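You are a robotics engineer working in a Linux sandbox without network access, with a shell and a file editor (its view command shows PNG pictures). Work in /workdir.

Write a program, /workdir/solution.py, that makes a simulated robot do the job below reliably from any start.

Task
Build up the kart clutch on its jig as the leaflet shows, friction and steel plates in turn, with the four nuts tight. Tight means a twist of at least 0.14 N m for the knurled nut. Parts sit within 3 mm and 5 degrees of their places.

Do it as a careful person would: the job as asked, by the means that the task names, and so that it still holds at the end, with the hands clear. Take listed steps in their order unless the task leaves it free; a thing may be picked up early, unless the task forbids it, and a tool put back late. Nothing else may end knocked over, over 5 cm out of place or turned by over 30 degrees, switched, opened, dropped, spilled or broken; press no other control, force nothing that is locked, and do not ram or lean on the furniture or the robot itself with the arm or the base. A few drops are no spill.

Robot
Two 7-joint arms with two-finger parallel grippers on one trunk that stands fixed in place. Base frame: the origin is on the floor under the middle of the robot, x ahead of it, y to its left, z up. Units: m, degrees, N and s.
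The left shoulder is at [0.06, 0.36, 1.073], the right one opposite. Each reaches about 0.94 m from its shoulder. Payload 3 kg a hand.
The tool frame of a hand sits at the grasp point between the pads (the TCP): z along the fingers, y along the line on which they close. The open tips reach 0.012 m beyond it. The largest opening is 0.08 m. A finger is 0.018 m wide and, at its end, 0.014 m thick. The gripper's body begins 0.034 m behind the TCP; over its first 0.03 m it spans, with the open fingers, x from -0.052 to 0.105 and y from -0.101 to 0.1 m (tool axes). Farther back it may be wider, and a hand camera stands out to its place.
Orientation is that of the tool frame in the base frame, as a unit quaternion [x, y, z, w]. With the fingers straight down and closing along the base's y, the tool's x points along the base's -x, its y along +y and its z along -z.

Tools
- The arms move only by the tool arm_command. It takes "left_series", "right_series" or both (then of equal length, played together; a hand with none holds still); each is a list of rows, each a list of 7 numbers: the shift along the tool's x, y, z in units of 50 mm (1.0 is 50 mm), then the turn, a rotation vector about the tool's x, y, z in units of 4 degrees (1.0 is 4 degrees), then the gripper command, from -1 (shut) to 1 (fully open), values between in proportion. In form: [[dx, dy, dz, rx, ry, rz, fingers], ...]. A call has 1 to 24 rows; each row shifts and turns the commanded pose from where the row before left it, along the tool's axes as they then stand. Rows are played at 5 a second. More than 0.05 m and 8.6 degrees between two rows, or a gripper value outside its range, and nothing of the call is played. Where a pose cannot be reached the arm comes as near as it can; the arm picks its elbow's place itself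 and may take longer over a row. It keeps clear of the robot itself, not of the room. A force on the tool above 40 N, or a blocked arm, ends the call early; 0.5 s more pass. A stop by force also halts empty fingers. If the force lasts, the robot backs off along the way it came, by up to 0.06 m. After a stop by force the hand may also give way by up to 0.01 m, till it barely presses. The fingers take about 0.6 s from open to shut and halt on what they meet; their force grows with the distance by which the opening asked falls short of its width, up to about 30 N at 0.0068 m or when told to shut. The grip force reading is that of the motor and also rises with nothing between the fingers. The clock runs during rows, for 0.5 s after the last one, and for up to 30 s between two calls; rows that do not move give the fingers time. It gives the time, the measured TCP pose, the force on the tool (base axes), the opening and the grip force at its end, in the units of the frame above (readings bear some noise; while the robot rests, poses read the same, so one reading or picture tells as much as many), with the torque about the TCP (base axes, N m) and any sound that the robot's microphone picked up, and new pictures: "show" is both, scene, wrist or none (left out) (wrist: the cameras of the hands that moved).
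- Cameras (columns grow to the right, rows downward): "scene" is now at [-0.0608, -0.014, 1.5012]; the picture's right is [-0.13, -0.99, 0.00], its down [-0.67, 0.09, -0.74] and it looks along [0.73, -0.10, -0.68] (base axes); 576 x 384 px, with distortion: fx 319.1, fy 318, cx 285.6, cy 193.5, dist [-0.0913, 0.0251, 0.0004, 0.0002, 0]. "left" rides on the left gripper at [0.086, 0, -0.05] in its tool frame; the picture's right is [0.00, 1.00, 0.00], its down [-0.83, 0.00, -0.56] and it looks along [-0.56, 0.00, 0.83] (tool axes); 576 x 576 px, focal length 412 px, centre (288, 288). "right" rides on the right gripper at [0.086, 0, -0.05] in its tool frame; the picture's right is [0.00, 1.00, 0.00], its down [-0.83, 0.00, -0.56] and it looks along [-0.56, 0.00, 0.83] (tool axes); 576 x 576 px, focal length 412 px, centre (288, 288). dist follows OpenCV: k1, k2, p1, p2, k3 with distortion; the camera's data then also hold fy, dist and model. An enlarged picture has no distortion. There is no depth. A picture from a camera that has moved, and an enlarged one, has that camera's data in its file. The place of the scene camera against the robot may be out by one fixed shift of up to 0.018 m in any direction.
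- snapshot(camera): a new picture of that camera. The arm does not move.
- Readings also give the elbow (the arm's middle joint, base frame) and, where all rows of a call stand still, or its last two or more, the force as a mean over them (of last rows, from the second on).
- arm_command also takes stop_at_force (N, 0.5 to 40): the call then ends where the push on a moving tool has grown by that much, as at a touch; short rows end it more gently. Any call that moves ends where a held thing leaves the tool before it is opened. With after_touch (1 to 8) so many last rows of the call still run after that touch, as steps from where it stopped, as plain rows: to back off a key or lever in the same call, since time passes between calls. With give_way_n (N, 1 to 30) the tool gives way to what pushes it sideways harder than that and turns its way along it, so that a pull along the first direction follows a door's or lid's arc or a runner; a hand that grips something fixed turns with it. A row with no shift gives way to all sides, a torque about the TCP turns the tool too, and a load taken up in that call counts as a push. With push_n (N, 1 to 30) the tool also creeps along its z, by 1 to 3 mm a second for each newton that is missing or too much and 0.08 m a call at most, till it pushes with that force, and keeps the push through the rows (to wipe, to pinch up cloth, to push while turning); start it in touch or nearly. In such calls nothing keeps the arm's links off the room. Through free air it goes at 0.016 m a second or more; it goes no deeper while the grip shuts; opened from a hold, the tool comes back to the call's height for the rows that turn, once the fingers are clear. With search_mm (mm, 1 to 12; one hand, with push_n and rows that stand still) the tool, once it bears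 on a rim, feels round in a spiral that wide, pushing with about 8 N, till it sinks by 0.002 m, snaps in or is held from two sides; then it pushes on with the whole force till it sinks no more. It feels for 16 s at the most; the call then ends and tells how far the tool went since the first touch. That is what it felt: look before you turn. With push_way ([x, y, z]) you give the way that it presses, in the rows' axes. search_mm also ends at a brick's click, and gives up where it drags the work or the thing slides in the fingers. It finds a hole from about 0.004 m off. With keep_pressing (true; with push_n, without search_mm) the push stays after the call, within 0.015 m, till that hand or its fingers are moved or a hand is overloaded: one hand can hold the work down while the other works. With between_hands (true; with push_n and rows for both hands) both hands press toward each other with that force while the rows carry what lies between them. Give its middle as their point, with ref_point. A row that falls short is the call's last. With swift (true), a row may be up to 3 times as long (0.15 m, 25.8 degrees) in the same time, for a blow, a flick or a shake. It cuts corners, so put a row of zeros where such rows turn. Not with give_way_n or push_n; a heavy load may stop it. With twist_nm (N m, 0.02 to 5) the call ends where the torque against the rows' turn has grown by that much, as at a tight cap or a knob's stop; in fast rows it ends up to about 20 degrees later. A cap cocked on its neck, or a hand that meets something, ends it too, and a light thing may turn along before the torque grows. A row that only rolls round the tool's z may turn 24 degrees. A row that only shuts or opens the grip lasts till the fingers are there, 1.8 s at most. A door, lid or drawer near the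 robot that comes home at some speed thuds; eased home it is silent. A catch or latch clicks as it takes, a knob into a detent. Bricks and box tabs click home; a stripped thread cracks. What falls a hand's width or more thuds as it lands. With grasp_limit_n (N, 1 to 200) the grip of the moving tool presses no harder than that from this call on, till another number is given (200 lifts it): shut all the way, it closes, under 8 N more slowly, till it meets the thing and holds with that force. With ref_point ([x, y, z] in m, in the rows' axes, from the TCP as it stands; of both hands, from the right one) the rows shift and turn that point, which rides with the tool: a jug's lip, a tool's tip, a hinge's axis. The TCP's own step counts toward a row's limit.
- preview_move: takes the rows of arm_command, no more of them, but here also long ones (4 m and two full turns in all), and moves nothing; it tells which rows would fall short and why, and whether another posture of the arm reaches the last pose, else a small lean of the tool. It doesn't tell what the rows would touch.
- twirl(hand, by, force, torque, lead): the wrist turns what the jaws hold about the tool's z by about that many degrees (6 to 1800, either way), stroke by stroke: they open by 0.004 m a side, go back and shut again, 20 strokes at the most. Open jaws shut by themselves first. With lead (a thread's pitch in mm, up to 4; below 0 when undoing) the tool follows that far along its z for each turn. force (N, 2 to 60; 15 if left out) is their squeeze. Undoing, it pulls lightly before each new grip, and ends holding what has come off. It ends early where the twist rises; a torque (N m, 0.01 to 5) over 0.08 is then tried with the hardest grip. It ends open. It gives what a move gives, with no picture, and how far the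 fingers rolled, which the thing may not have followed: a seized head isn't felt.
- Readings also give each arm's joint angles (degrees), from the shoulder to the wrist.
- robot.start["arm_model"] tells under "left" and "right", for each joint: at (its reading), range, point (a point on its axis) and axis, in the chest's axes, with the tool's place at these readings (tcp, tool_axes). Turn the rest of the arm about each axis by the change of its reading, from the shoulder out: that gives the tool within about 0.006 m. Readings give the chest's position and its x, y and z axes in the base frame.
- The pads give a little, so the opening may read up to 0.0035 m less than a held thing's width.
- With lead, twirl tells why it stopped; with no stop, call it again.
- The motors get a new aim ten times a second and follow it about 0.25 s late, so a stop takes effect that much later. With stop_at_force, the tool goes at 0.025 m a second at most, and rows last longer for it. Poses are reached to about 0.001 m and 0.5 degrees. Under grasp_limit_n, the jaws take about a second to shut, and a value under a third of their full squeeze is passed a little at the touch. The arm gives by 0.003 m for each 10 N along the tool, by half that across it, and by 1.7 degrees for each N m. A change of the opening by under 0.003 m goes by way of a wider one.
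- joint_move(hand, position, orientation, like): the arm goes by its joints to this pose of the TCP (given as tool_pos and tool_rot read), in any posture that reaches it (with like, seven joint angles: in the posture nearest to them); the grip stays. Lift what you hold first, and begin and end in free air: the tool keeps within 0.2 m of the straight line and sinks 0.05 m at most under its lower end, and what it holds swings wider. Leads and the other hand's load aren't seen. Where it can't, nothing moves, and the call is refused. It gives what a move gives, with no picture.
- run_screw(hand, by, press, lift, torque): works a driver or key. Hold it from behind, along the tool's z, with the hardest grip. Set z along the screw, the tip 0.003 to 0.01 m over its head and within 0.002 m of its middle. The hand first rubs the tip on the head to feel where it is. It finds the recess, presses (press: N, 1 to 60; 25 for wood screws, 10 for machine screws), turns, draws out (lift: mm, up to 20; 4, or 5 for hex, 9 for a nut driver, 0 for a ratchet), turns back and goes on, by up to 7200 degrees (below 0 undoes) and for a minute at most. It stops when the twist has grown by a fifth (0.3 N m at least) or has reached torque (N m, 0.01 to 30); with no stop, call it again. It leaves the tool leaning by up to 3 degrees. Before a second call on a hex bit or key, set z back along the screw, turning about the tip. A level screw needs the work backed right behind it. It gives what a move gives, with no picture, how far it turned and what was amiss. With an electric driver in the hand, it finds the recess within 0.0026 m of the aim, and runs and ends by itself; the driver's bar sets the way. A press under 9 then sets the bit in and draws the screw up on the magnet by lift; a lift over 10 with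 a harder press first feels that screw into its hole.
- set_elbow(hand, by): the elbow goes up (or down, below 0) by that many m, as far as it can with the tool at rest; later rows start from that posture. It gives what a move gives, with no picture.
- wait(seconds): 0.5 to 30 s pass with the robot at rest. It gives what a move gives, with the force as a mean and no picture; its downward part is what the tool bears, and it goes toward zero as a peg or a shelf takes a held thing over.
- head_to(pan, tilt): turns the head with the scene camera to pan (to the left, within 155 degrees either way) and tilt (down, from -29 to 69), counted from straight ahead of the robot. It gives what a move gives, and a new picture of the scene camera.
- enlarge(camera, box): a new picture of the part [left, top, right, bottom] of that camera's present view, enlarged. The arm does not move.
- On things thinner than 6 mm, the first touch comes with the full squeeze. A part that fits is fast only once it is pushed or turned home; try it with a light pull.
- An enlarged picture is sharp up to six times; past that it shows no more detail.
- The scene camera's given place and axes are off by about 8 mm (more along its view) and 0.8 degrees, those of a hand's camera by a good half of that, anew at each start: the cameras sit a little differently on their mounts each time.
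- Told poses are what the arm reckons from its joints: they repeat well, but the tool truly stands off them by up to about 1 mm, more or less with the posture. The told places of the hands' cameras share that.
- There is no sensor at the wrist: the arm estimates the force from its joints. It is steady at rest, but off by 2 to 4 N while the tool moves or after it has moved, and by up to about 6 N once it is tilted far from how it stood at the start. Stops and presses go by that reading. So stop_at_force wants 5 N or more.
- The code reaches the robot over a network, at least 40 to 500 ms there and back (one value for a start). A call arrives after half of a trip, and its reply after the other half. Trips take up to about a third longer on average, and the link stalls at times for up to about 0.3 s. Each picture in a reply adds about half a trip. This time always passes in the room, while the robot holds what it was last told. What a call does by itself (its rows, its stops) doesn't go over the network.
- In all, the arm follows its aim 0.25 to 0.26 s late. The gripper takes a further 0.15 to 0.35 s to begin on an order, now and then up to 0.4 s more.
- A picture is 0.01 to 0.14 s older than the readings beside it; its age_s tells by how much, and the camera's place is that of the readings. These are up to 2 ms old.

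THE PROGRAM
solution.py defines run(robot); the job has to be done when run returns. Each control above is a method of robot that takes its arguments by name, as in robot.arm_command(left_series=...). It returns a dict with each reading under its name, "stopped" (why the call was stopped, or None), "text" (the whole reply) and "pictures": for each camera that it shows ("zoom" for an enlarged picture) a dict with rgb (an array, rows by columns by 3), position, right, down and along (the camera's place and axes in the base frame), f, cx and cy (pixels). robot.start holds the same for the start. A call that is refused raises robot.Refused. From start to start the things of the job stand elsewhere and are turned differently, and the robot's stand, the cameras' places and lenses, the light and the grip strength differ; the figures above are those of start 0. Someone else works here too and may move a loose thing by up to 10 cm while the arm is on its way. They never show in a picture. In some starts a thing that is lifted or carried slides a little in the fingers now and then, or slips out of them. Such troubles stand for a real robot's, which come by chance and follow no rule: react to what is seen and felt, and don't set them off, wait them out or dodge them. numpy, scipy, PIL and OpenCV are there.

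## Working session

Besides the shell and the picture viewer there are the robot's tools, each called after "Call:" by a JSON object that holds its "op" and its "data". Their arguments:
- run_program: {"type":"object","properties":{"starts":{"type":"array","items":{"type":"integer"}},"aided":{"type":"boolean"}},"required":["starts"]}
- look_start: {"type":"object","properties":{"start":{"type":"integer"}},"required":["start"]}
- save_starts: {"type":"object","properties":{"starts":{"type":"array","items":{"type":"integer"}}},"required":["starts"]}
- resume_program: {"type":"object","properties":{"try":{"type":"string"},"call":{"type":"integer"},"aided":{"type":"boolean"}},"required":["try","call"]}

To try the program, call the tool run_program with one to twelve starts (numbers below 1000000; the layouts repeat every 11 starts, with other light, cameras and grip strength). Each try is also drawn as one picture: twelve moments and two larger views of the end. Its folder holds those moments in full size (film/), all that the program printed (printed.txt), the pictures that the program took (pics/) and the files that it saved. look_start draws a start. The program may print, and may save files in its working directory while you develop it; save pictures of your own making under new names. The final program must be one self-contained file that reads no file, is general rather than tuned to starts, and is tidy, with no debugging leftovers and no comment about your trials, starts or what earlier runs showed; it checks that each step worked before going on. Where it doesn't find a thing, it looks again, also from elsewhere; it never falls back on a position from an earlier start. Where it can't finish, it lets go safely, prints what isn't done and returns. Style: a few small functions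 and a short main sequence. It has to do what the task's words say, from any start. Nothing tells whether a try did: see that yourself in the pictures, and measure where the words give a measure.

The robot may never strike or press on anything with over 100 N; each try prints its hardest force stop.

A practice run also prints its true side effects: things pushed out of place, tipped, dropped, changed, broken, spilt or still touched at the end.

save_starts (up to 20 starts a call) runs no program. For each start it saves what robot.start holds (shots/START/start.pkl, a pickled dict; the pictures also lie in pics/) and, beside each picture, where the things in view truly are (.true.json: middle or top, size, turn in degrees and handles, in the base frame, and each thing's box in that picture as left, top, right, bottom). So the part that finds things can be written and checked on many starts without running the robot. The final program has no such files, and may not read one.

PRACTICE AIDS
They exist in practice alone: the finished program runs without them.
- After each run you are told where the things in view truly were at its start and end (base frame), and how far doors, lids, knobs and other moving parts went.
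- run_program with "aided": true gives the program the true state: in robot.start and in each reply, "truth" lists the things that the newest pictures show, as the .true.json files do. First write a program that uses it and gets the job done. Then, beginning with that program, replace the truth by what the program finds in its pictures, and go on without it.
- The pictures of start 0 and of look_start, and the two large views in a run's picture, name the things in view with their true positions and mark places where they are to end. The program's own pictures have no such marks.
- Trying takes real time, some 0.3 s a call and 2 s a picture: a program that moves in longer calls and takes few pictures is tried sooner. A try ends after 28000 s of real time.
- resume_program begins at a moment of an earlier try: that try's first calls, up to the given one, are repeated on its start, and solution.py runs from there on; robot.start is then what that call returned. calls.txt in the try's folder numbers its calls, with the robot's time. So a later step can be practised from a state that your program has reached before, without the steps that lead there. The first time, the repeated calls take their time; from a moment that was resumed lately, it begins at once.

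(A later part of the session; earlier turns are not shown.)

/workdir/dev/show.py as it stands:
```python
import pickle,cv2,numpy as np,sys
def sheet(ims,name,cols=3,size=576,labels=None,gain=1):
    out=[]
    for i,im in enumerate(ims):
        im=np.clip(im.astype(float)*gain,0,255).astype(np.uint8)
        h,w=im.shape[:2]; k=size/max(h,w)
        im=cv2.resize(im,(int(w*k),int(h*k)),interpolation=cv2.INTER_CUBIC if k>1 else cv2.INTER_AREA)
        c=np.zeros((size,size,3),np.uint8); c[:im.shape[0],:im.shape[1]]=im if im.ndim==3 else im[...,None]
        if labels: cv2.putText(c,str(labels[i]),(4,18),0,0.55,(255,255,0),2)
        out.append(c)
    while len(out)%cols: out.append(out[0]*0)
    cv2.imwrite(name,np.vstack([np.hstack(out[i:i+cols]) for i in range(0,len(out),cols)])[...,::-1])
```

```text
[665 1619s w3829] seat knurled nut [ 816.48 -151.25  834.08] yaw -0.5 tilt 0.2 q 0.28 [-0.08 -0.08 -0.2 ] [0.28, 0.34] False T?
[667 1623s w3834] seat knurled nut [ 816.53 -151.15  833.54] yaw -0.5 tilt 0.2 q 0.31 [-0.03  0.01 -0.74] [0.31, 0.31] False T?
[673 1634s w3849] survey 19 []
[679 1649s w3867] survey 20 [('ed nut', 994, -205, 0.58)]
Looking again, as the knurled nut is out of reach.
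[679 1649s w3871] SETBACK
[682 1661s w3882] seat knurled nut [ 816.53 -151.17  834.05] yaw -0.5 tilt 0.0 q 0.27 [-0.03 -0.01 -0.23] [0.27, 0.33] False T?
[684 1665s w3887] seat knurled nut [ 816.51 -151.17  833.57] yaw -0.5 tilt 0.1 q 0.30 [-0.05 -0.01 -0.7 ] [0.3, 0.31] False T?
[690 1677s w3904] survey 19 []
[696 1692s w3921] survey 19 []
[702 1708s w3940] survey 20 [('ed nut', 944, -43, 0.49)]
Looking again, as the knurled nut is out of reach.
[702 1708s w3943] SETBACK
[705 1718s w3952] seat knurled nut [ 816.59 -151.12  833.91] yaw -0.5 tilt 0.1 q 0.29 [ 0.03  0.05 -0.37] [0.29, 0.34] False T?
[707 1722s w3956] seat knurled nut [ 816.45 -151.05  832.8 ] yaw -0.5 tilt 0.2 q 0.32 [-0.11  0.12 -1.47] [0.23, 0.32] False T?
[713 1733s w3971] survey 20 [('ed nut', 995, -202, 0.54)]
Stopped, as the knurled nut could not be built in. Not done: knurled nut

start 21: the program ran to its end; ended at 1267 s after 551 calls; force stops 0; side effects: none; picture: runs/020_start21/film.png
truly, at the start (base frame, m): bronze sleeve middle [0.754, -0.092, 0.749], turned -107.0 degrees; clutch basket middle [0.856, -0.385, 0.763], turned -89.0 degrees; thrust washer middle [0.72, -0.24, 0.75], turned -90.0 degrees; clutch hub middle [0.881, -0.56, 0.77], turned -92.0 degrees; friction plate middle [0.658, 0.022, 0.754], turned -91.0 degrees; steel plate middle [0.646, -0.351, 0.753], turned -79.0 degrees; friction plate middle [0.659, 0.182, 0.754], turned -91.0 degrees; steel plate middle [0.675, -0.508, 0.753], turned -79.0 degrees; friction plate middle [0.826, 0.158, 0.754], turned -92.0 degrees; pusher middle [0.721, -0.141, 0.758], turned -93.0 degrees; release bearing middle [0.725, -0.188, 0.744], turned -90.0 degrees; pressure plate middle [0.821, -0.002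, 0.76], turned -92.0 degrees; clutch spring middle [0.697, -0.097, 0.754], turned -112.0 degrees; clutch spring middle [0.676, -0.155, 0.754], turned -103.0 degrees; clutch spring middle [0.782, -0.295, 0.754], turned -66.0 degrees; clutch spring middle [0.669, -0.235, 0.754], turned -80.0 degrees
truly, at the end (base frame, m): bronze sleeve middle [0.835, -0.17, 0.771], turned 143.0 degrees; clutch basket middle [0.835, -0.17, 0.785], turned -94.0 degrees; clutch hub middle [0.835, -0.17, 0.813], turned 87.0 degrees; friction plate middle [0.835, -0.17, 0.789], turned -94.0 degrees; friction plate middle [0.835, -0.17, 0.794], turned -94.0 degrees; friction plate middle [0.835, -0.17, 0.799], turned -94.0 degrees; pusher middle [0.835, -0.17, 0.803], turned -79.0 degrees; release bearing middle [0.835, -0.17, 0.809], turned -153.0 degrees; pressure plate middle [0.835, -0.17, 0.809], turned -94.0 degrees; clutch spring middle [0.815, -0.189, 0.82], turned -41.0 degrees; clutch spring middle [0.852, -0.19, 0.82], turned -79.0 degrees; clutch spring middle [0.816, -0.15, 0.82], turned -74.0 degrees; clutch spring middle [0.854, -0.152, 0.82], turned -56.0 degrees; knurled nut middle [0.853, -0.191, 0.839], turned -114.0 degrees; knurled nut middle [0.817, -0.15, 0.839], turned -102.0 degrees; knurled nut middle [0.815, -0.189, 0.839], turned -150.0 degrees
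-0.36] [ 2.5 -1.4  0.5] 25.5
[495 1116s w2554] stroke 2069 [ 0.39 -0.09 -0.27] [ 0.9 -2.9  1.1] 25.3
[497 1122s w2586] stroke 2210 [-0.23 -0.2   0.52] [ 1.1 -1.2  1.3] 25.7
[499 1128s w2609] stroke 2351 [ 0.87 -0.01 -0.04] [ 1.6 -1.2  1.6] 26.0
[504 1135s w2646] test 2351 [True, True, True] 20.5
[505 1138s w2662] stroke 2483 [ 0.18 -0.9  -0.14] [ 1.7 -2.1  2.2] 26.0
[507 1146s w2698] stroke 2623 [0.39 0.01 0.86] [ 2.9 -0.6  0.6] 26.0
[511 1150s w2704] seat knurled nut [ 852.97 -190.13  833.26] yaw -2.7 tilt 0.2 q 0.60 [-0.06 -0.06  0.1 ] [0.6, 0.6] True T?
[511 1150s w2704]   again clutch basket [ 834.47 -168.92  761.34] yaw -2.7 tilt 0.5 q 0.70 [ 0.05 -0.09  0.02]
[511 1150s w2704]   again clutch hub [ 834.58 -169.95  782.12] yaw -2.9 tilt 0.0 q 0.61 [ 0.06 -0.23  0.  ]
[511 1150s w2705] CK 19
[511 1150s w2705] PICK knurled nut right lean 0 merit 23.59 yaws 15 42
[514 1157s w2714] hover knurled nut [ 631.76 -145.88  739.36] yaw 15.0 tilt 0.0 q 0.66 [0.17 0.18 0.  ] T[632, -147, 740, 751] y-82.0 t0
[517 1165s w2723] shut 20.7 38.3 [ 0.24 -0.22  0.04] [ 0.2 -2.4  0.5]
[520 1169s w2732] in hand knurled nut [ 816.42 -149.49  855.68] yaw 42.2 tilt 1.3 q 0.58 [-0.27  0.31  0.12] [-1.09 -0.59 -0.  ] T[853, -191, 834, 845] y-114.0 t0
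[522 1173s w2741] lowered [-0.19 -0.26  0.03] [ 0.2 -1.6  2.6]
[523 1176s w2762] stroke 123 [ 0.21 -0.1  -1.25] [ 0.4 -1.4  2.2] 25.5
[525 1185s w2803] stroke 411 [-0.19 -0.3  -0.34] [ 2.3 -1.9  2. ] 25.7
[527 1193s w2838] stroke 700 [ 0.01  0.4  -0.94] [-0.6 -2.1  1.3] 25.3
[529 1202s w2873] stroke 989 [ 0.21 -0.2  -0.34] [ 2.4 -1.9  1.7] 25.5
[531 1210s w2908] stroke 1278 [ 0.41 -0.4  -0.34] [ 0.4 -2.1  1.6] 25.3
[533 1219s w2940] stroke 1566 [ 0.11  0.3  -0.94] [ 0.9 -1.8  1.4] 25.7
[535 1227s w2968] stroke 1855 [-0.29 -0.2   0.27] [ 0.  -0.6  1.5] 25.5
[537 1236s w2994] stroke 2143 [-0.29 -0.1  -0.83] [ 0.6 -1.   1.8] 25.3
[539 1244s w3020] stroke 2432 [ 0.31  1.1  -0.36] [ 1.3 -2.1  1.1] 25.5
[544 1253s w3051] test 2432 [True, True, True] 20.5
[545 1258s w3070] stroke 2709 [ 0.61 -0.2   0.54] [ 0.7 -3.2  0.1] 25.5
[549 1261s w3082] seat knurled nut [ 816.07 -149.62  832.77] yaw -2.9 tilt 0.7 q 0.66 [-0.06 -0.06 -0.39] [0.66, 0.67] True T?
[549 1261s w3082]   again clutch basket [ 834.52 -168.95  761.35] yaw -3.4 tilt 0.4 q 0.71 [ 0.05 -0.03  0.01]
[549 1261s w3082]   again clutch hub [ 834.57 -169.66  782.11] yaw -2.7 tilt 0.0 q 0.63 [-0.02  0.29 -0.01]
[549 1261s w3082] CK 20
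The clutch is built up and its four nuts are tight.

start 24: the program ran to its end; ended at 1236 s after 558 calls; force stops 0; side effects: none; picture: runs/020_start24/film.png
truly, at the start (base frame, m): bronze sleeve middle [0.731, -0.071, 0.749], turned -73.0 degrees; clutch basket middle [0.853, -0.342, 0.763], turned -108.0 degrees; thrust washer middle [0.72, -0.24, 0.75], turned -90.0 degrees; clutch hub middle [0.913, -0.534, 0.77], turned -54.0 degrees; friction plate middle [0.652, 0.037, 0.754], turned -96.0 degrees; steel plate middle [0.662, -0.356, 0.753], turned -83.0 degrees; friction plate middle [0.669, 0.196, 0.754], turned -96.0 degrees; steel plate middle [0.681, -0.515, 0.753], turned -83.0 degrees; friction plate middle [0.839, 0.177, 0.754], turned -83.0 degrees; pusher middle [0.713, -0.122, 0.758], turned -90.0 degrees; release bearing middle [0.71, -0.176, 0.744], turned -81.0 degrees; pressure plate middle [0.859, 0.019, 0.76], turned -83.0 degrees; clutch spring middle [0.672, -0.08, 0.754], turned -95.0 degrees; clutch spring middle [0.746, -0.014, 0.754], turned -94.0 degrees; clutch spring middle [0.657, -0.187, 0.754], turned -82.0 degrees; clutch spring middle [0.749, -0.173, 0.754], turned -80.0 degrees
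truly, at the end (base frame, m): clutch basket middle [0.835, -0.17, 0.785], turned -92.0 degrees; clutch hub middle [0.835, -0.17, 0.813], turned -93.0 degrees; friction plate middle [0.835, -0.17, 0.789], turned -92.0 degrees; friction plate middle [0.835, -0.17, 0.794], turned -137.0 degrees; friction plate middle [0.835, -0.17, 0.799], turned -92.0 degrees; pusher middle [0.835, -0.17, 0.803], turned -107.0 degrees; release bearing middle [0.835, -0.17, 0.809], turned -38.0 degrees; pressure plate middle [0.834, -0.17, 0.809], turned -93.0 degrees; clutch spring middle [0.815, -0.188, 0.82], turned -84.0 degrees; clutch spring middle [0.853, -0.19, 0.82], turned -101.0 degrees; clutch spring middle [0.855, -0.151, 0.82], turned -56.0 degrees; clutch spring middle [0.816, -0.15, 0.82], turned -68.0 degrees; knurled nut middle [0.853, -0.19, 0.839], turned -120.0 degrees; knurled nut middle [0.817, -0.15, 0.839], turned -104.0 degrees; knurled nut middle [0.855, -0.152, 0.839], turned -125.0 degrees; knurled nut middle [0.815, -0.188, 0.839], turned -150.0 degrees
085s w2278] stroke 2012 [0.31 0.52 0.98] [ 4.1  1.4 -0.2] 25.4
[502 1091s w2297] stroke 2149 [-0.19 -0.08 -0.34] [ 1.4 -1.1 -0.2] 25.1
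[504 1097s w2315] stroke 2285 [ 1.21 -0.67 -0.36] [ 0.6 -1.1 -0.4] 25.9
[509 1105s w2347] test 2285 [True, True, True] 20.3
[510 1109s w2360] stroke 2410 [-0.39 -0.57  0.32] [1.2 0.4 0. ] 25.9
[512 1114s w2379] stroke 2547 [ 0.31  0.03 -0.28] [ 1.4 -0.5  0.8] 25.9
[516 1118s w2386] seat knurled nut [ 853.76 -189.78  833.84] yaw -1.8 tilt 0.8 q 0.67 [-0.06 -0.12  0.14] [0.67, 0.67] True T?
[516 1118s w2386]   again clutch basket [ 835.37 -169.45  762.1 ] yaw -1.9 tilt 0.1 q 0.75 [-0.05 -0.12 -0.01]
[516 1118s w2386]   again clutch hub [ 835.14 -169.68  782.37] yaw -1.9 tilt 0.2 q 0.56 [ 0.15 -0.07  0.  ]
[516 1118s w2386] CK 19
[516 1118s w2386] PICK knurled nut right lean 0 merit 23.54 yaws 15 43
[519 1125s w2395] hover knurled nut [ 596.41 -155.97  739.9 ] yaw 15.0 tilt 0.0 q 0.73 [-0.   -0.32  0.  ] T[596, -156, 740, 751] y-86.0 t0
[522 1131s w2401] shut 20.5 37.4 [-0.01 -0.33 -0.1 ] [1.8 0.6 1.8]
[525 1136s w2411] in hand knurled nut [ 816.86 -149.67  856.04] yaw 43.0 tilt 0.9 q 0.63 [ 0.24 -0.2  -0.56] [0.24 0.65 0.  ] T[816, -150, 857, 868] y-58.0 t0
[526 1138s w2415] line up [ 0.57 -0.72  0.74]
[529 1142s w2425] lowered [ 0.47  0.28 -0.76] [ 3.7 -0.3  2.9]
[530 1144s w2438] stroke 124 [-0.51  0.8   0.5 ] [ 2.3  0.1 -0.6] 25.4
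[532 1153s w2466] stroke 413 [-0.51 -0.4  -1.2 ] [ 2.4 -2.8  1.1] 25.9
[534 1161s w2505] stroke 701 [ 0.29 -0.2   0.41] [ 0.6 -0.8  2.1] 25.1
[536 1170s w2539] stroke 990 [-0.41 -0.1  -0.89] [ 2.4 -2.2  0.2] 25.4
[538 1178s w2578] stroke 1279 [ 0.29  0.2  -0.29] [-0.3  0.8  1. ] 25.7
[540 1186s w2618] stroke 1568 [-0.51 -0.3  -0.49] [ 2.4 -0.7 -0.1] 25.7
[542 1195s w2660] stroke 1855 [ 0.39  0.   -0.09] [0.4 0.6 2.2] 25.9
[544 1204s w2704] stroke 2144 [ 0.19 -0.1  -0.4 ] [ 1.9 -1.9  0.3] 25.1
[546 1212s w2743] stroke 2433 [0.09 0.1  0.3 ] [ 1.9 -0.1 -0.1] 25.1
[551 1221s w2778] test 2433 [True, True, True] 20.3
[552 1225s w2800] stroke 2707 [ 0.09  0.4  -0.2 ] [ 1.4 -1.7  0.7] 25.4
[556 1230s w2816] seat knurled nut [ 816.82 -149.52  833.59] yaw -1.9 tilt 0.6 q 0.68 [ 0.48  0.08 -0.11] [0.68, 0.68] True T?
[556 1230s w2816]   again clutch basket [ 835.42 -169.37  762.09] yaw -2.0 tilt 0.1 q 0.74 [ 0.04  0.07 -0.01]
[556 1230s w2817]   again clutch hub [ 835.41 -169.79  782.37] yaw -2.9 tilt 0.2 q 0.72 [ 0.27 -0.11  0.  ]
[556 1230s w2817] CK 20
The clutch is built up and its four nuts are tight.
```

```bash
cd /workdir && python3 dev/brief.py 020 | cut -c1-330 | awk '/^==/{n=0} {n++; if(n<=9) print}'; free -m; ls runs/020_start11 | tail -8; tail -3 runs/020_start11/calls.txt
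```

```text
== 020_start11
35 bronze sleeve r 7 h0.78 gap24.2 <<Looking again, as the right arm was stopped in row 2 (right hand): the held thing left the tool; the commanded>> s0.16 dz-0.48 t0.0 s0.18 dz-0.07 t0.2 S20
== 020_start12
93 hub r 18 h0.53 gap64.5 i0.55 dz-2.71 t0.5 LOW(0.3,0.26,-0.31) F-0.8 s0.55 dz-0.02 t0.1
418 nut r 0 h0.60 lu gap20.8 i0.61 dz0.14 t0.8 lu LOW(0.3,0.22,3.24) F1.6 i0.60 dz-0.29 t0.4 LOW(-0.53,0.71,0.16) F2.1 {2393TTT} s0.53 dz-0.83 t0.8
DONE
== 020_start13
427 nut r 0 h0.73 gap20.4 i0.66 dz0.19 t1.0 LOW(0.47,0.31,-0.09) F-1.1 {2391TFF} {2649TTT} s0.67 dz-0.66 t0.8
DONE
== 020_start14
91 thrust washer r 7 h0.75 lu gap34.3 i0.77 dz0.66 t1.0 LOW(-0.24,0.51,10.09) F-0.9 i0.76 dz-0.02 t1.1 LOW(-0.06,-0.02,10.12) F-2.1 SEA(-0.76,-0.52,0.32) F1.8 s0.63 dz0.12 t0.3
193 friction plate l 0 h0.72 gap54.0 i0.41 dz-0.22 t0.6 LOW(-0.25,0.19,-0.12) F-0.4
259 pressure plate l 21 h0.62 gap33.1 <<Looking again, as the left arm was stopped in row 5 (left hand): the held thing left the tool; the commanded p>> s0.33 dz0.18 t0.1 s0.29 dz-0.18 t0.2 S20
283 pressure plate l 21 h0.61 gap33.1 i0.44 dz0.5 t0.3 LOW(-0.04,0.44,0.49) F0.2
448 nut r 0 h0.71 gap20.4 i0.66 dz0.28 t0.8 LOW(0.62,-0.37,3.48) F-0.8 i0.65 dz-0.59 t0.3 LOW(0.07,1.07,-0.51) F-0.5 {2392TTT} s0.66 dz-1.52 t0.7
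547 nut r 0 h0.76 gap20.4 i0.67 dz0.28 t0.5 lu lu LOW(0.38,-0.13,3.08) F0. i0.66 dz-0.31 t0.5 LOW(-0.01,0.47,-0.32) F0.9 {2435TTT} s0.70 dz-1.07 t1.1
DONE
== 020_start15
59 basket r 0 h0.75 gap5.8 <<Looking again, as the right arm was stopped in row 1 (right hand): the held thing left the tool; the commanded>> s0.22 dz-0.07 t0.5 s0.16 dz-0.17 t0.2 S20
91 thrust washer r 7 h0.83 gap34.0 <<Looking again, as the right arm was stopped in row 4 (right hand): the held thing left the tool; the commanded>> s0.24 dz-0.05 t0.2 s0.31 dz5.75 t0.4 S20
108 thrust washer r 4 h0.54 gap34.0 i0.50 dz-0.87 t9.7 <<Looking again, as the right arm was stopped in row 2 (right hand): the held thing left the tool; the commanded>> s0.25 dz0.02 t0.3 s0.32 dz5.58 t0.4 S20
130 thrust washer r 10 h0.52 gap0.0 <<Looking again, as the fingers missed the thrust washer.>> s0.25 dz-0.18 t0.2 s0.31 dz5.51 t0.3 S20
148 thrust washer r 10 h0.51 lu gap0.0 <<Looking again, as the fingers missed the thrust washer.>> s0.32 dz4. t0.8 s0.31 dz5.33 t0.4 S20
168 thrust washer r 10 h0.51 gap0.0 <<Looking again, as the fingers missed the thrust washer.>> s0.25 dz-0.1 t0.2 s0.32 dz5.45 t0.4 S20
186 thrust washer r 10 h0.49 [-2.11, -0.56, -0.0] gap0.0 <<Looking again, as the fingers missed the thrust washer.>> s0.25 dz-0.04 t0.3 s0.31 dz5.67 t0.5 S20 <<Stopped, as the thrust washer could not be built in. Not done: thrust washer, clutch hub, friction plate, stee>>
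== 020_start16
48 bronze sleeve r 7 h0.72 gap0.0 <<Looking again, as the fingers missed the bronze sleeve.>> s0.23 dz5.36 t1.0 s0.25 dz6.19 t0.8 S20
DONE
== 020_start17
81 thrust washer r 7 h0.68 gap34.3 i0.66 dz1.29 t0.9 LOW(0.22,0.55,10.82) F-1.2 i0.40 dz-0.99 t9.3 <<Looking again, as the thrust washer sits badly in the fingers.>> <<Stopped, as 1.0025000000000004 is not a number from -1 to 1. Not done: thrust washer, clutch hub, friction pla>> <<Traceback (most recent call last):>> <<File "<f
== 020_start18
65 basket r 0 h0.70 lu gap5.7 <<Looking again, as the right arm was stopped in row 1 (right hand): the held thing left the tool; the commanded>> s0.22 dz0.07 t0.1 s0.14 dz-0.18 t0.3 S20
99 thrust washer r 7 h0.83 gap34.3 <<Looking again, as the right arm was stopped in row 4 (right hand): the held thing left the tool; the commanded>> s0.25 dz0.18 t0.1 s0.25 dz-0.1 t0.3 S20
117 thrust washer r 18 h0.56 [-2.36, -3.09, -0.0] gap0.0 <<Looking again, as the fingers missed the thrust washer.>> s0.25 dz0.17 t0.2 s0.25 dz-0.07 t0.2 S20
135 thrust washer r 18 h0.56 [-2.36, -3.04, -0.0] gap0.0 <<Looking again, as the fingers missed the thrust washer.>> s0.32 dz4.61 t0.7 s0.25 dz-0.08 t0.1 S20
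153 thrust washer r 18 h0.55 gap0.0 <<Looking again, as the fingers missed the thrust washer.>> s0.33 dz3.93 t0.2 s0.33 dz4.65 t0.2 S20
171 thrust washer r 18 h0.56 gap0.0 <<Looking again, as the fingers missed the thrust washer.>> s0.32 dz4.5 t0.2 s0.25 dz0.09 t0.2 S20
189 thrust washer r 18 h0.56 [-1.97, -4.01, -0.0] gap0.0 <<Looking again, as the fingers missed the thrust washer.>> s0.33 dz3.97 t0.2 s0.25 dz0.01 t0.2 S20 <<Stopped, as the thrust washer could not be built in. Not done: thrust washer, clutch hub, friction plate, stee>>
== 020_start19
63 thrust washer r 7 h0.72 gap34.5 i0.70 dz1.15 t0.7 LOW(-0.02,0.09,9.97) F1. i0.41 dz3.66 t0.4 LOW(-0.44,-0.45,11.13) F0.7 SEA(-0.94,-0.65,3.33) F5.1 s0.66 dz-0.07 t0.1
300 spring r 4 h0.15 [-0.81, 1.89, -0.0] <<Looking again, as the clutch spring is not where it was.>> s0.40 dz36.65 t1.3 s0.11 dz0.05 t0.4 S20
347 nut r 12 h0.62 gap21.0 i0.72 dz0.3 t0.2 LOW(0.29,0.45,0.51) F1.2 {2262FFT} {2345TTT} s0.59 dz0.88 t0.2
415 nut r 0 h0.66 gap20.5 i0.66 dz0.02 t0.7 lu LOW(-0.32,-0.09,3.03) F-0.4 i0.73 dz0.48 t1.0 LOW(-0.27,-0.22,3.41) F-0.7 SEA(0.53,-0.52,0.71) F9.1 {2394FFF} {2637FFF} {2880FFF} {3123FFT} {3368FFF} {3610FFF} {3853FFF} <<Looking again, as a nut does not get tight.>> s0.35 dz22.44 t0.7 s0.31 dz33.79 t0.5 S19
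507 nut r 0 h0.67 gap21.0 i0.68 dz-0.04 t0.2 LOW(0.18,-0.65,3.06) F0.2 i0.66 dz0.08 t0.2 lu lu LOW(-0.62,0.68,0.14) F-0.2 {2394TTT} s0.62 dz-1.34 t0.8
554 nut r 10 h0.71 gap21.0 i0.68 dz0.15 t1.1 LOW(1.01,-0.22,2.88) F3. i0.70 dz-0.19 t0.5 LOW(0.23,-0.15,1.9) F1.4 SEA(-0.57,0.65,-3.7) F2. {2289FTT} s0.64 dz-0.05 t1.2 S20
623 nut r -21 h0.25 [6.0, -2.0, 0.0] <<Looking again, as the knurled nut is not where it was.>> s0.31 dz-1.59 t0.8 s0.22 dz-0.15 t0.1 S20
640 nut r -21 h0.25 [-6.43, -0.05, -0.0] <<Looking again, as the knurled nut is not where it was.>> s0.26 dz-0.49 t0.1 s0.24 dz-0.1 t0.2 S20
== 020_start20
405 nut r 0 h0.75 gap20.6 i0.69 dz0.39 t1.0 LOW(0.42,-0.03,3.2) F-0.9 i0.71 dz0.29 t0.6 LOW(0.59,0.,3.48) F-1.6 SEA(0.99,-1.,0.88) F9.9 {2394FFF} {2637FFF} {2880FFF} {3123FFF} {3367FFF} {3610FFF} {3854FFF} <<Looking again, as a nut does not get tight.>> s0.36 dz25.51 t0.5 s0.42 dz-3.24 t0.5 S19
537 nut r 10 h0.76 gap20.3 i0.66 dz-0.34 t1.0 LOW(-0.17,0.29,-0.13) F0.3 {2359FFF} {2447TTF} s0.71 dz-0.11 t0.6 S20 <<Looking again, as the knurled nut is out of reach.>> s0.28 dz-0.18 t0.3 s0.30 dz-0.64 t0.1 S19 S20
624 nut r -35 h0.28 [-1.67, 0.03, -0.0] <<Looking again, as the knurled nut is not where it was.>> s0.28 dz-0.28 t0.1 s0.22 dz-0.1 t0.1 S20 <<Looking again, as the knurled nut is out of reach.>> s0.29 dz-0.3 t0.1 s0.31 dz-0.53 t0.1 S19 S20
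657 nut l 7 h0.25 [-1.21, 1.12, 0.0] <<Looking again, as the knurled nut is not where it was.>> s0.28 dz-0.2 t0.2 s0.31 dz-0.74 t0.2 S19 S20 <<Looking again, as the knurled nut is out of reach.>> s0.27 dz-0.23 t0.0 s0.30 dz-0.7 t0.1 S19 S19 S20 <<Looking again, as the knurled nut is out of reach.>> s0.29 dz-0.37 t0.1 s0.32 dz-1.
== 020_start21
48 bronze sleeve r 7 h0.75 gap24.2 i0.58 dz-0.46 t1.6 lu LOW(-0.16,0.18,27.25) F0. i0.67 dz0.07 t0.7 LOW(0.9,0.22,18.7) F2.4 SEA(1.6,0.42,-0.7) F1. s0.66 dz0.18 t0.1
100 hub r -14 h0.74 gap9.5 i0.54 dz-1.56 t3.8 lu LOW(0.29,-0.46,0.76) F0.1
353 nut r 12 h0.64 lu gap20.5 i0.71 dz0.1 t0.9 LOW(-0.4,0.05,0.01) F3.2 {2261FTT} s0.62 dz1.41 t0.1
DONE
== 020_start24
356 nut r 12 h0.70 gap20.0 i0.79 dz-0.06 t0.6 LOW(0.17,0.13,-0.34) F0.4 {2311TTT} s0.64 dz1.45 t0.7
DONE
               total        used        free      shared  buff/cache   available
Mem:            3984         355        2875          13         983        3629
Swap:              0           0           0
k0067_006.pkl
k0069_007.jpg
k0069_007.pkl
k0075_008.jpg
k0075_008.pkl
pics
printed.txt
solution.py
79 200.0 s arm_command
80 201.7 s arm_command
81 201.9 s enlarge
```

```bash
cd /workdir && cat > tmp/s.py <<'E'
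exec(open('/workdir/dev/lib.py').read())
import re
sel=[]
for run,lo,hi in (('020_start17',83,95),('020_start19',418,432),('020_start20',408,420),('020_start15',104,118),('020_start18',117,122)):
    sel+=[f for f in sorted(glob.glob(f'runs/{run}/k*.jpg')) if lo<=int(f.split('/')[-1][1:5])<=hi]
sheet([cv2.imread(f)[...,::-1] for f in sel],'/workdir/tmp/a.png',5,384,[f[12:-4] for f in sel])
E
python3 tmp/s.py; grep -h "^\[\(9[0-9]\|10[0-9]\|11[0-9]\) " runs/020_start18/printed.txt | grep -v survey | cut -c1-170 | sed -n 5,14p; sed -n 99,108p runs/020_start18/calls.txt | tr '\n' ';'; echo; grep -h "^\[\(9[0-9]\|10[0-9]\|11[0-9]\|12[0-9]\) " runs/020_start15/printed.txt | grep -v survey | cut -c1-170; sed -n 91,99p runs/020_start15/calls.txt | tr '\n' ';'; grep -h "^\[\(5[0-9]\|6[0-9]\) " runs/020_start16/printed.txt | grep -v survey | cut -c1-170
```

```text
[99 224s w627] CK 2
[99 224s w627] PICK thrust washer right lean 7 merit 20.69 yaws 0 15
[101 228s w633] hover thrust washer [ 719.9  -292.89  750.9 ] yaw 0.0 tilt 0.0 q 0.83 [-1.01 -1.28 -0.  ] T[720, -292, 749, 752] y-113.0 t0
[104 236s w641] shut 34.3 32.1 [-0.71 -0.31  0.29] [ 1.2 -0.3 -1.4]
[106 239s w645] SETBACK
[109 242s w652] seat thrust washer [ 834.91 -170.81  782.08] yaw -0.1 tilt 0.1 q 0.25 [0.   0.05 0.18] [0.25, 0.33] False T[744, -212, 740, 743] y177.0 t0
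[111 246s w656] seat thrust washer [ 834.91 -170.85  781.8 ] yaw -0.1 tilt 0.3 q 0.25 [ 0.    0.01 -0.1 ] [0.25, 0.32] False T[744, -212, 740, 743] y177.0 t0
[117 256s w702] PICK thrust washer right lean 18 merit 17.04 yaws 15 75
[119 290s w732] hover thrust washer [ 736.82 -214.68  750.9 ] yaw 15.0 tilt 0.0 q 0.56 [-2.36 -3.09 -0.  ] T[744, -212, 740, 743] y177.0 t0
99 224.6 s enlarge;100 227.5 s arm_command;101 228.3 s enlarge;102 232.4 s arm_command;103 233.8 s arm_command;104 235.6 s arm_command;105 237.2 s arm_command;106 238.6 s arm_command;107 239.7 s arm_command;108 242.5 s arm_command;
[91 227s w583] seat clutch basket [ 835.3  -169.65  762.44] yaw -0.2 tilt 0.3 q 0.75 [0.39 0.08 0.27] [0.75, 0.74] True T[835, -170, 762, 809] y-90.0 t0
[91 227s w583] CK 2
[91 227s w584] PICK thrust washer right lean 7 merit 20.56 yaws -15 15
[93 232s w589] hover thrust washer [ 720.05 -239.85  749.17] yaw -15.0 tilt 0.0 q 0.83 [ 0.19 -0.25  0.  ] T[720, -240, 749, 752] y-90.0 t0
[96 240s w600] shut 34.0 43.3 [-0.1  -0.29  0.93] [ 0.1 -2.   2.7]
[97 242s w603] SETBACK
[100 246s w609] seat thrust washer [ 834.93 -169.67  780.11] yaw 0.0 tilt 0.2 q 0.24 [ 0.01  0.06 -0.05] [0.24, 0.32] False T[702, -263, 740, 756] y-50.0 t21
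[102 250s w615] seat thrust washer [ 835.12 -169.72  785.92] yaw 0.0 tilt 0.4 q 0.31 [0.21 0.01 5.75] [0.22, 0.31] True T[702, -263, 740, 756] y-50.0 t21
[108 262s w652] PICK thrust washer right lean 4 merit 18.28 yaws 45 15
[110 289s w676] hover thrust washer [ 699.73 -264.39  749.17] yaw 45.0 tilt 0.0 q 0.54 [-1.01 -2.56 -0.  ] T[702, -263, 740, 756] y-50.0 t21
[113 297s w684] shut 34.0 42.9 [-0.03 -0.01 -0.06] [-0.4 -2.1  0.2]
[116 302s w693] in hand thrust washer [ 835.59 -170.45  818.9 ] yaw 15.2 tilt 9.7 q 0.50 [-0.13  0.14 -0.87] [ 2.72 -9.29 -0.02] T[838, -170, 810, 827] y-87.0 t21
[118 308s w703] SETBACK
[122 314s w711] seat thrust washer [ 834.96 -169.82  780.19] yaw 0.0 tilt 0.3 q 0.25 [ 0.05 -0.09  0.02] [0.25, 0.31] False T[690, -230, 739, 755] y-73.0 t17
[124 318s w716] seat thrust washer [ 835.18 -169.85  785.74] yaw 0.0 tilt 0.4 q 0.32 [ 0.27 -0.12  5.58] [0.22, 0.32] True T[690, -230, 739, 755] y-73.0 t17
91 227.5 s enlarge;92 231.6 s arm_command;93 232.1 s enlarge;94 236.3 s arm_command;95 238.5 s arm_command;96 240.5 s arm_command;97 242.4 s arm_command;98 243.8 s arm_command;99 246.2 s arm_command;[51 105s w199] hover bronze sleeve [708.25 -49.23 740.54] yaw 30.0 tilt 0.0 q 0.72 [ 0.57 -0.5   0.  ] T[708, -49, 740, 758] y-74.0 t0
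[54 111s w205] shut 0.0 29.0 [ 0.89  0.1  -0.05] [-1.5 -0.4  1.5]
[55 113s w207] SETBACK
[59 117s w213] seat bronze sleeve [ 835.18 -170.32  767.9 ] yaw -0.1 tilt 1.0 q 0.23 [0.08 0.16 5.36] [0.13, 0.23] False T[756, 31, 740, 758] y-77.0 t0
[61 120s w218] seat bronze sleeve [ 835.28 -170.6   768.73] yaw -0.1 tilt 0.8 q 0.25 [ 0.18 -0.13  6.19] [0.16, 0.25] False T[756, 31, 740, 758] y-77.0 t0
[67 128s w307] PICK bronze sleeve right lean 10 merit 22.54 yaws 15 15
[69 158s w333] hover bronze sleeve [755.88  30.87 740.54] yaw 15.0 tilt 0.0 q 0.73 [-0.25  0.51  0.  ] T[756, 31, 740, 758] y-77.0 t0
```

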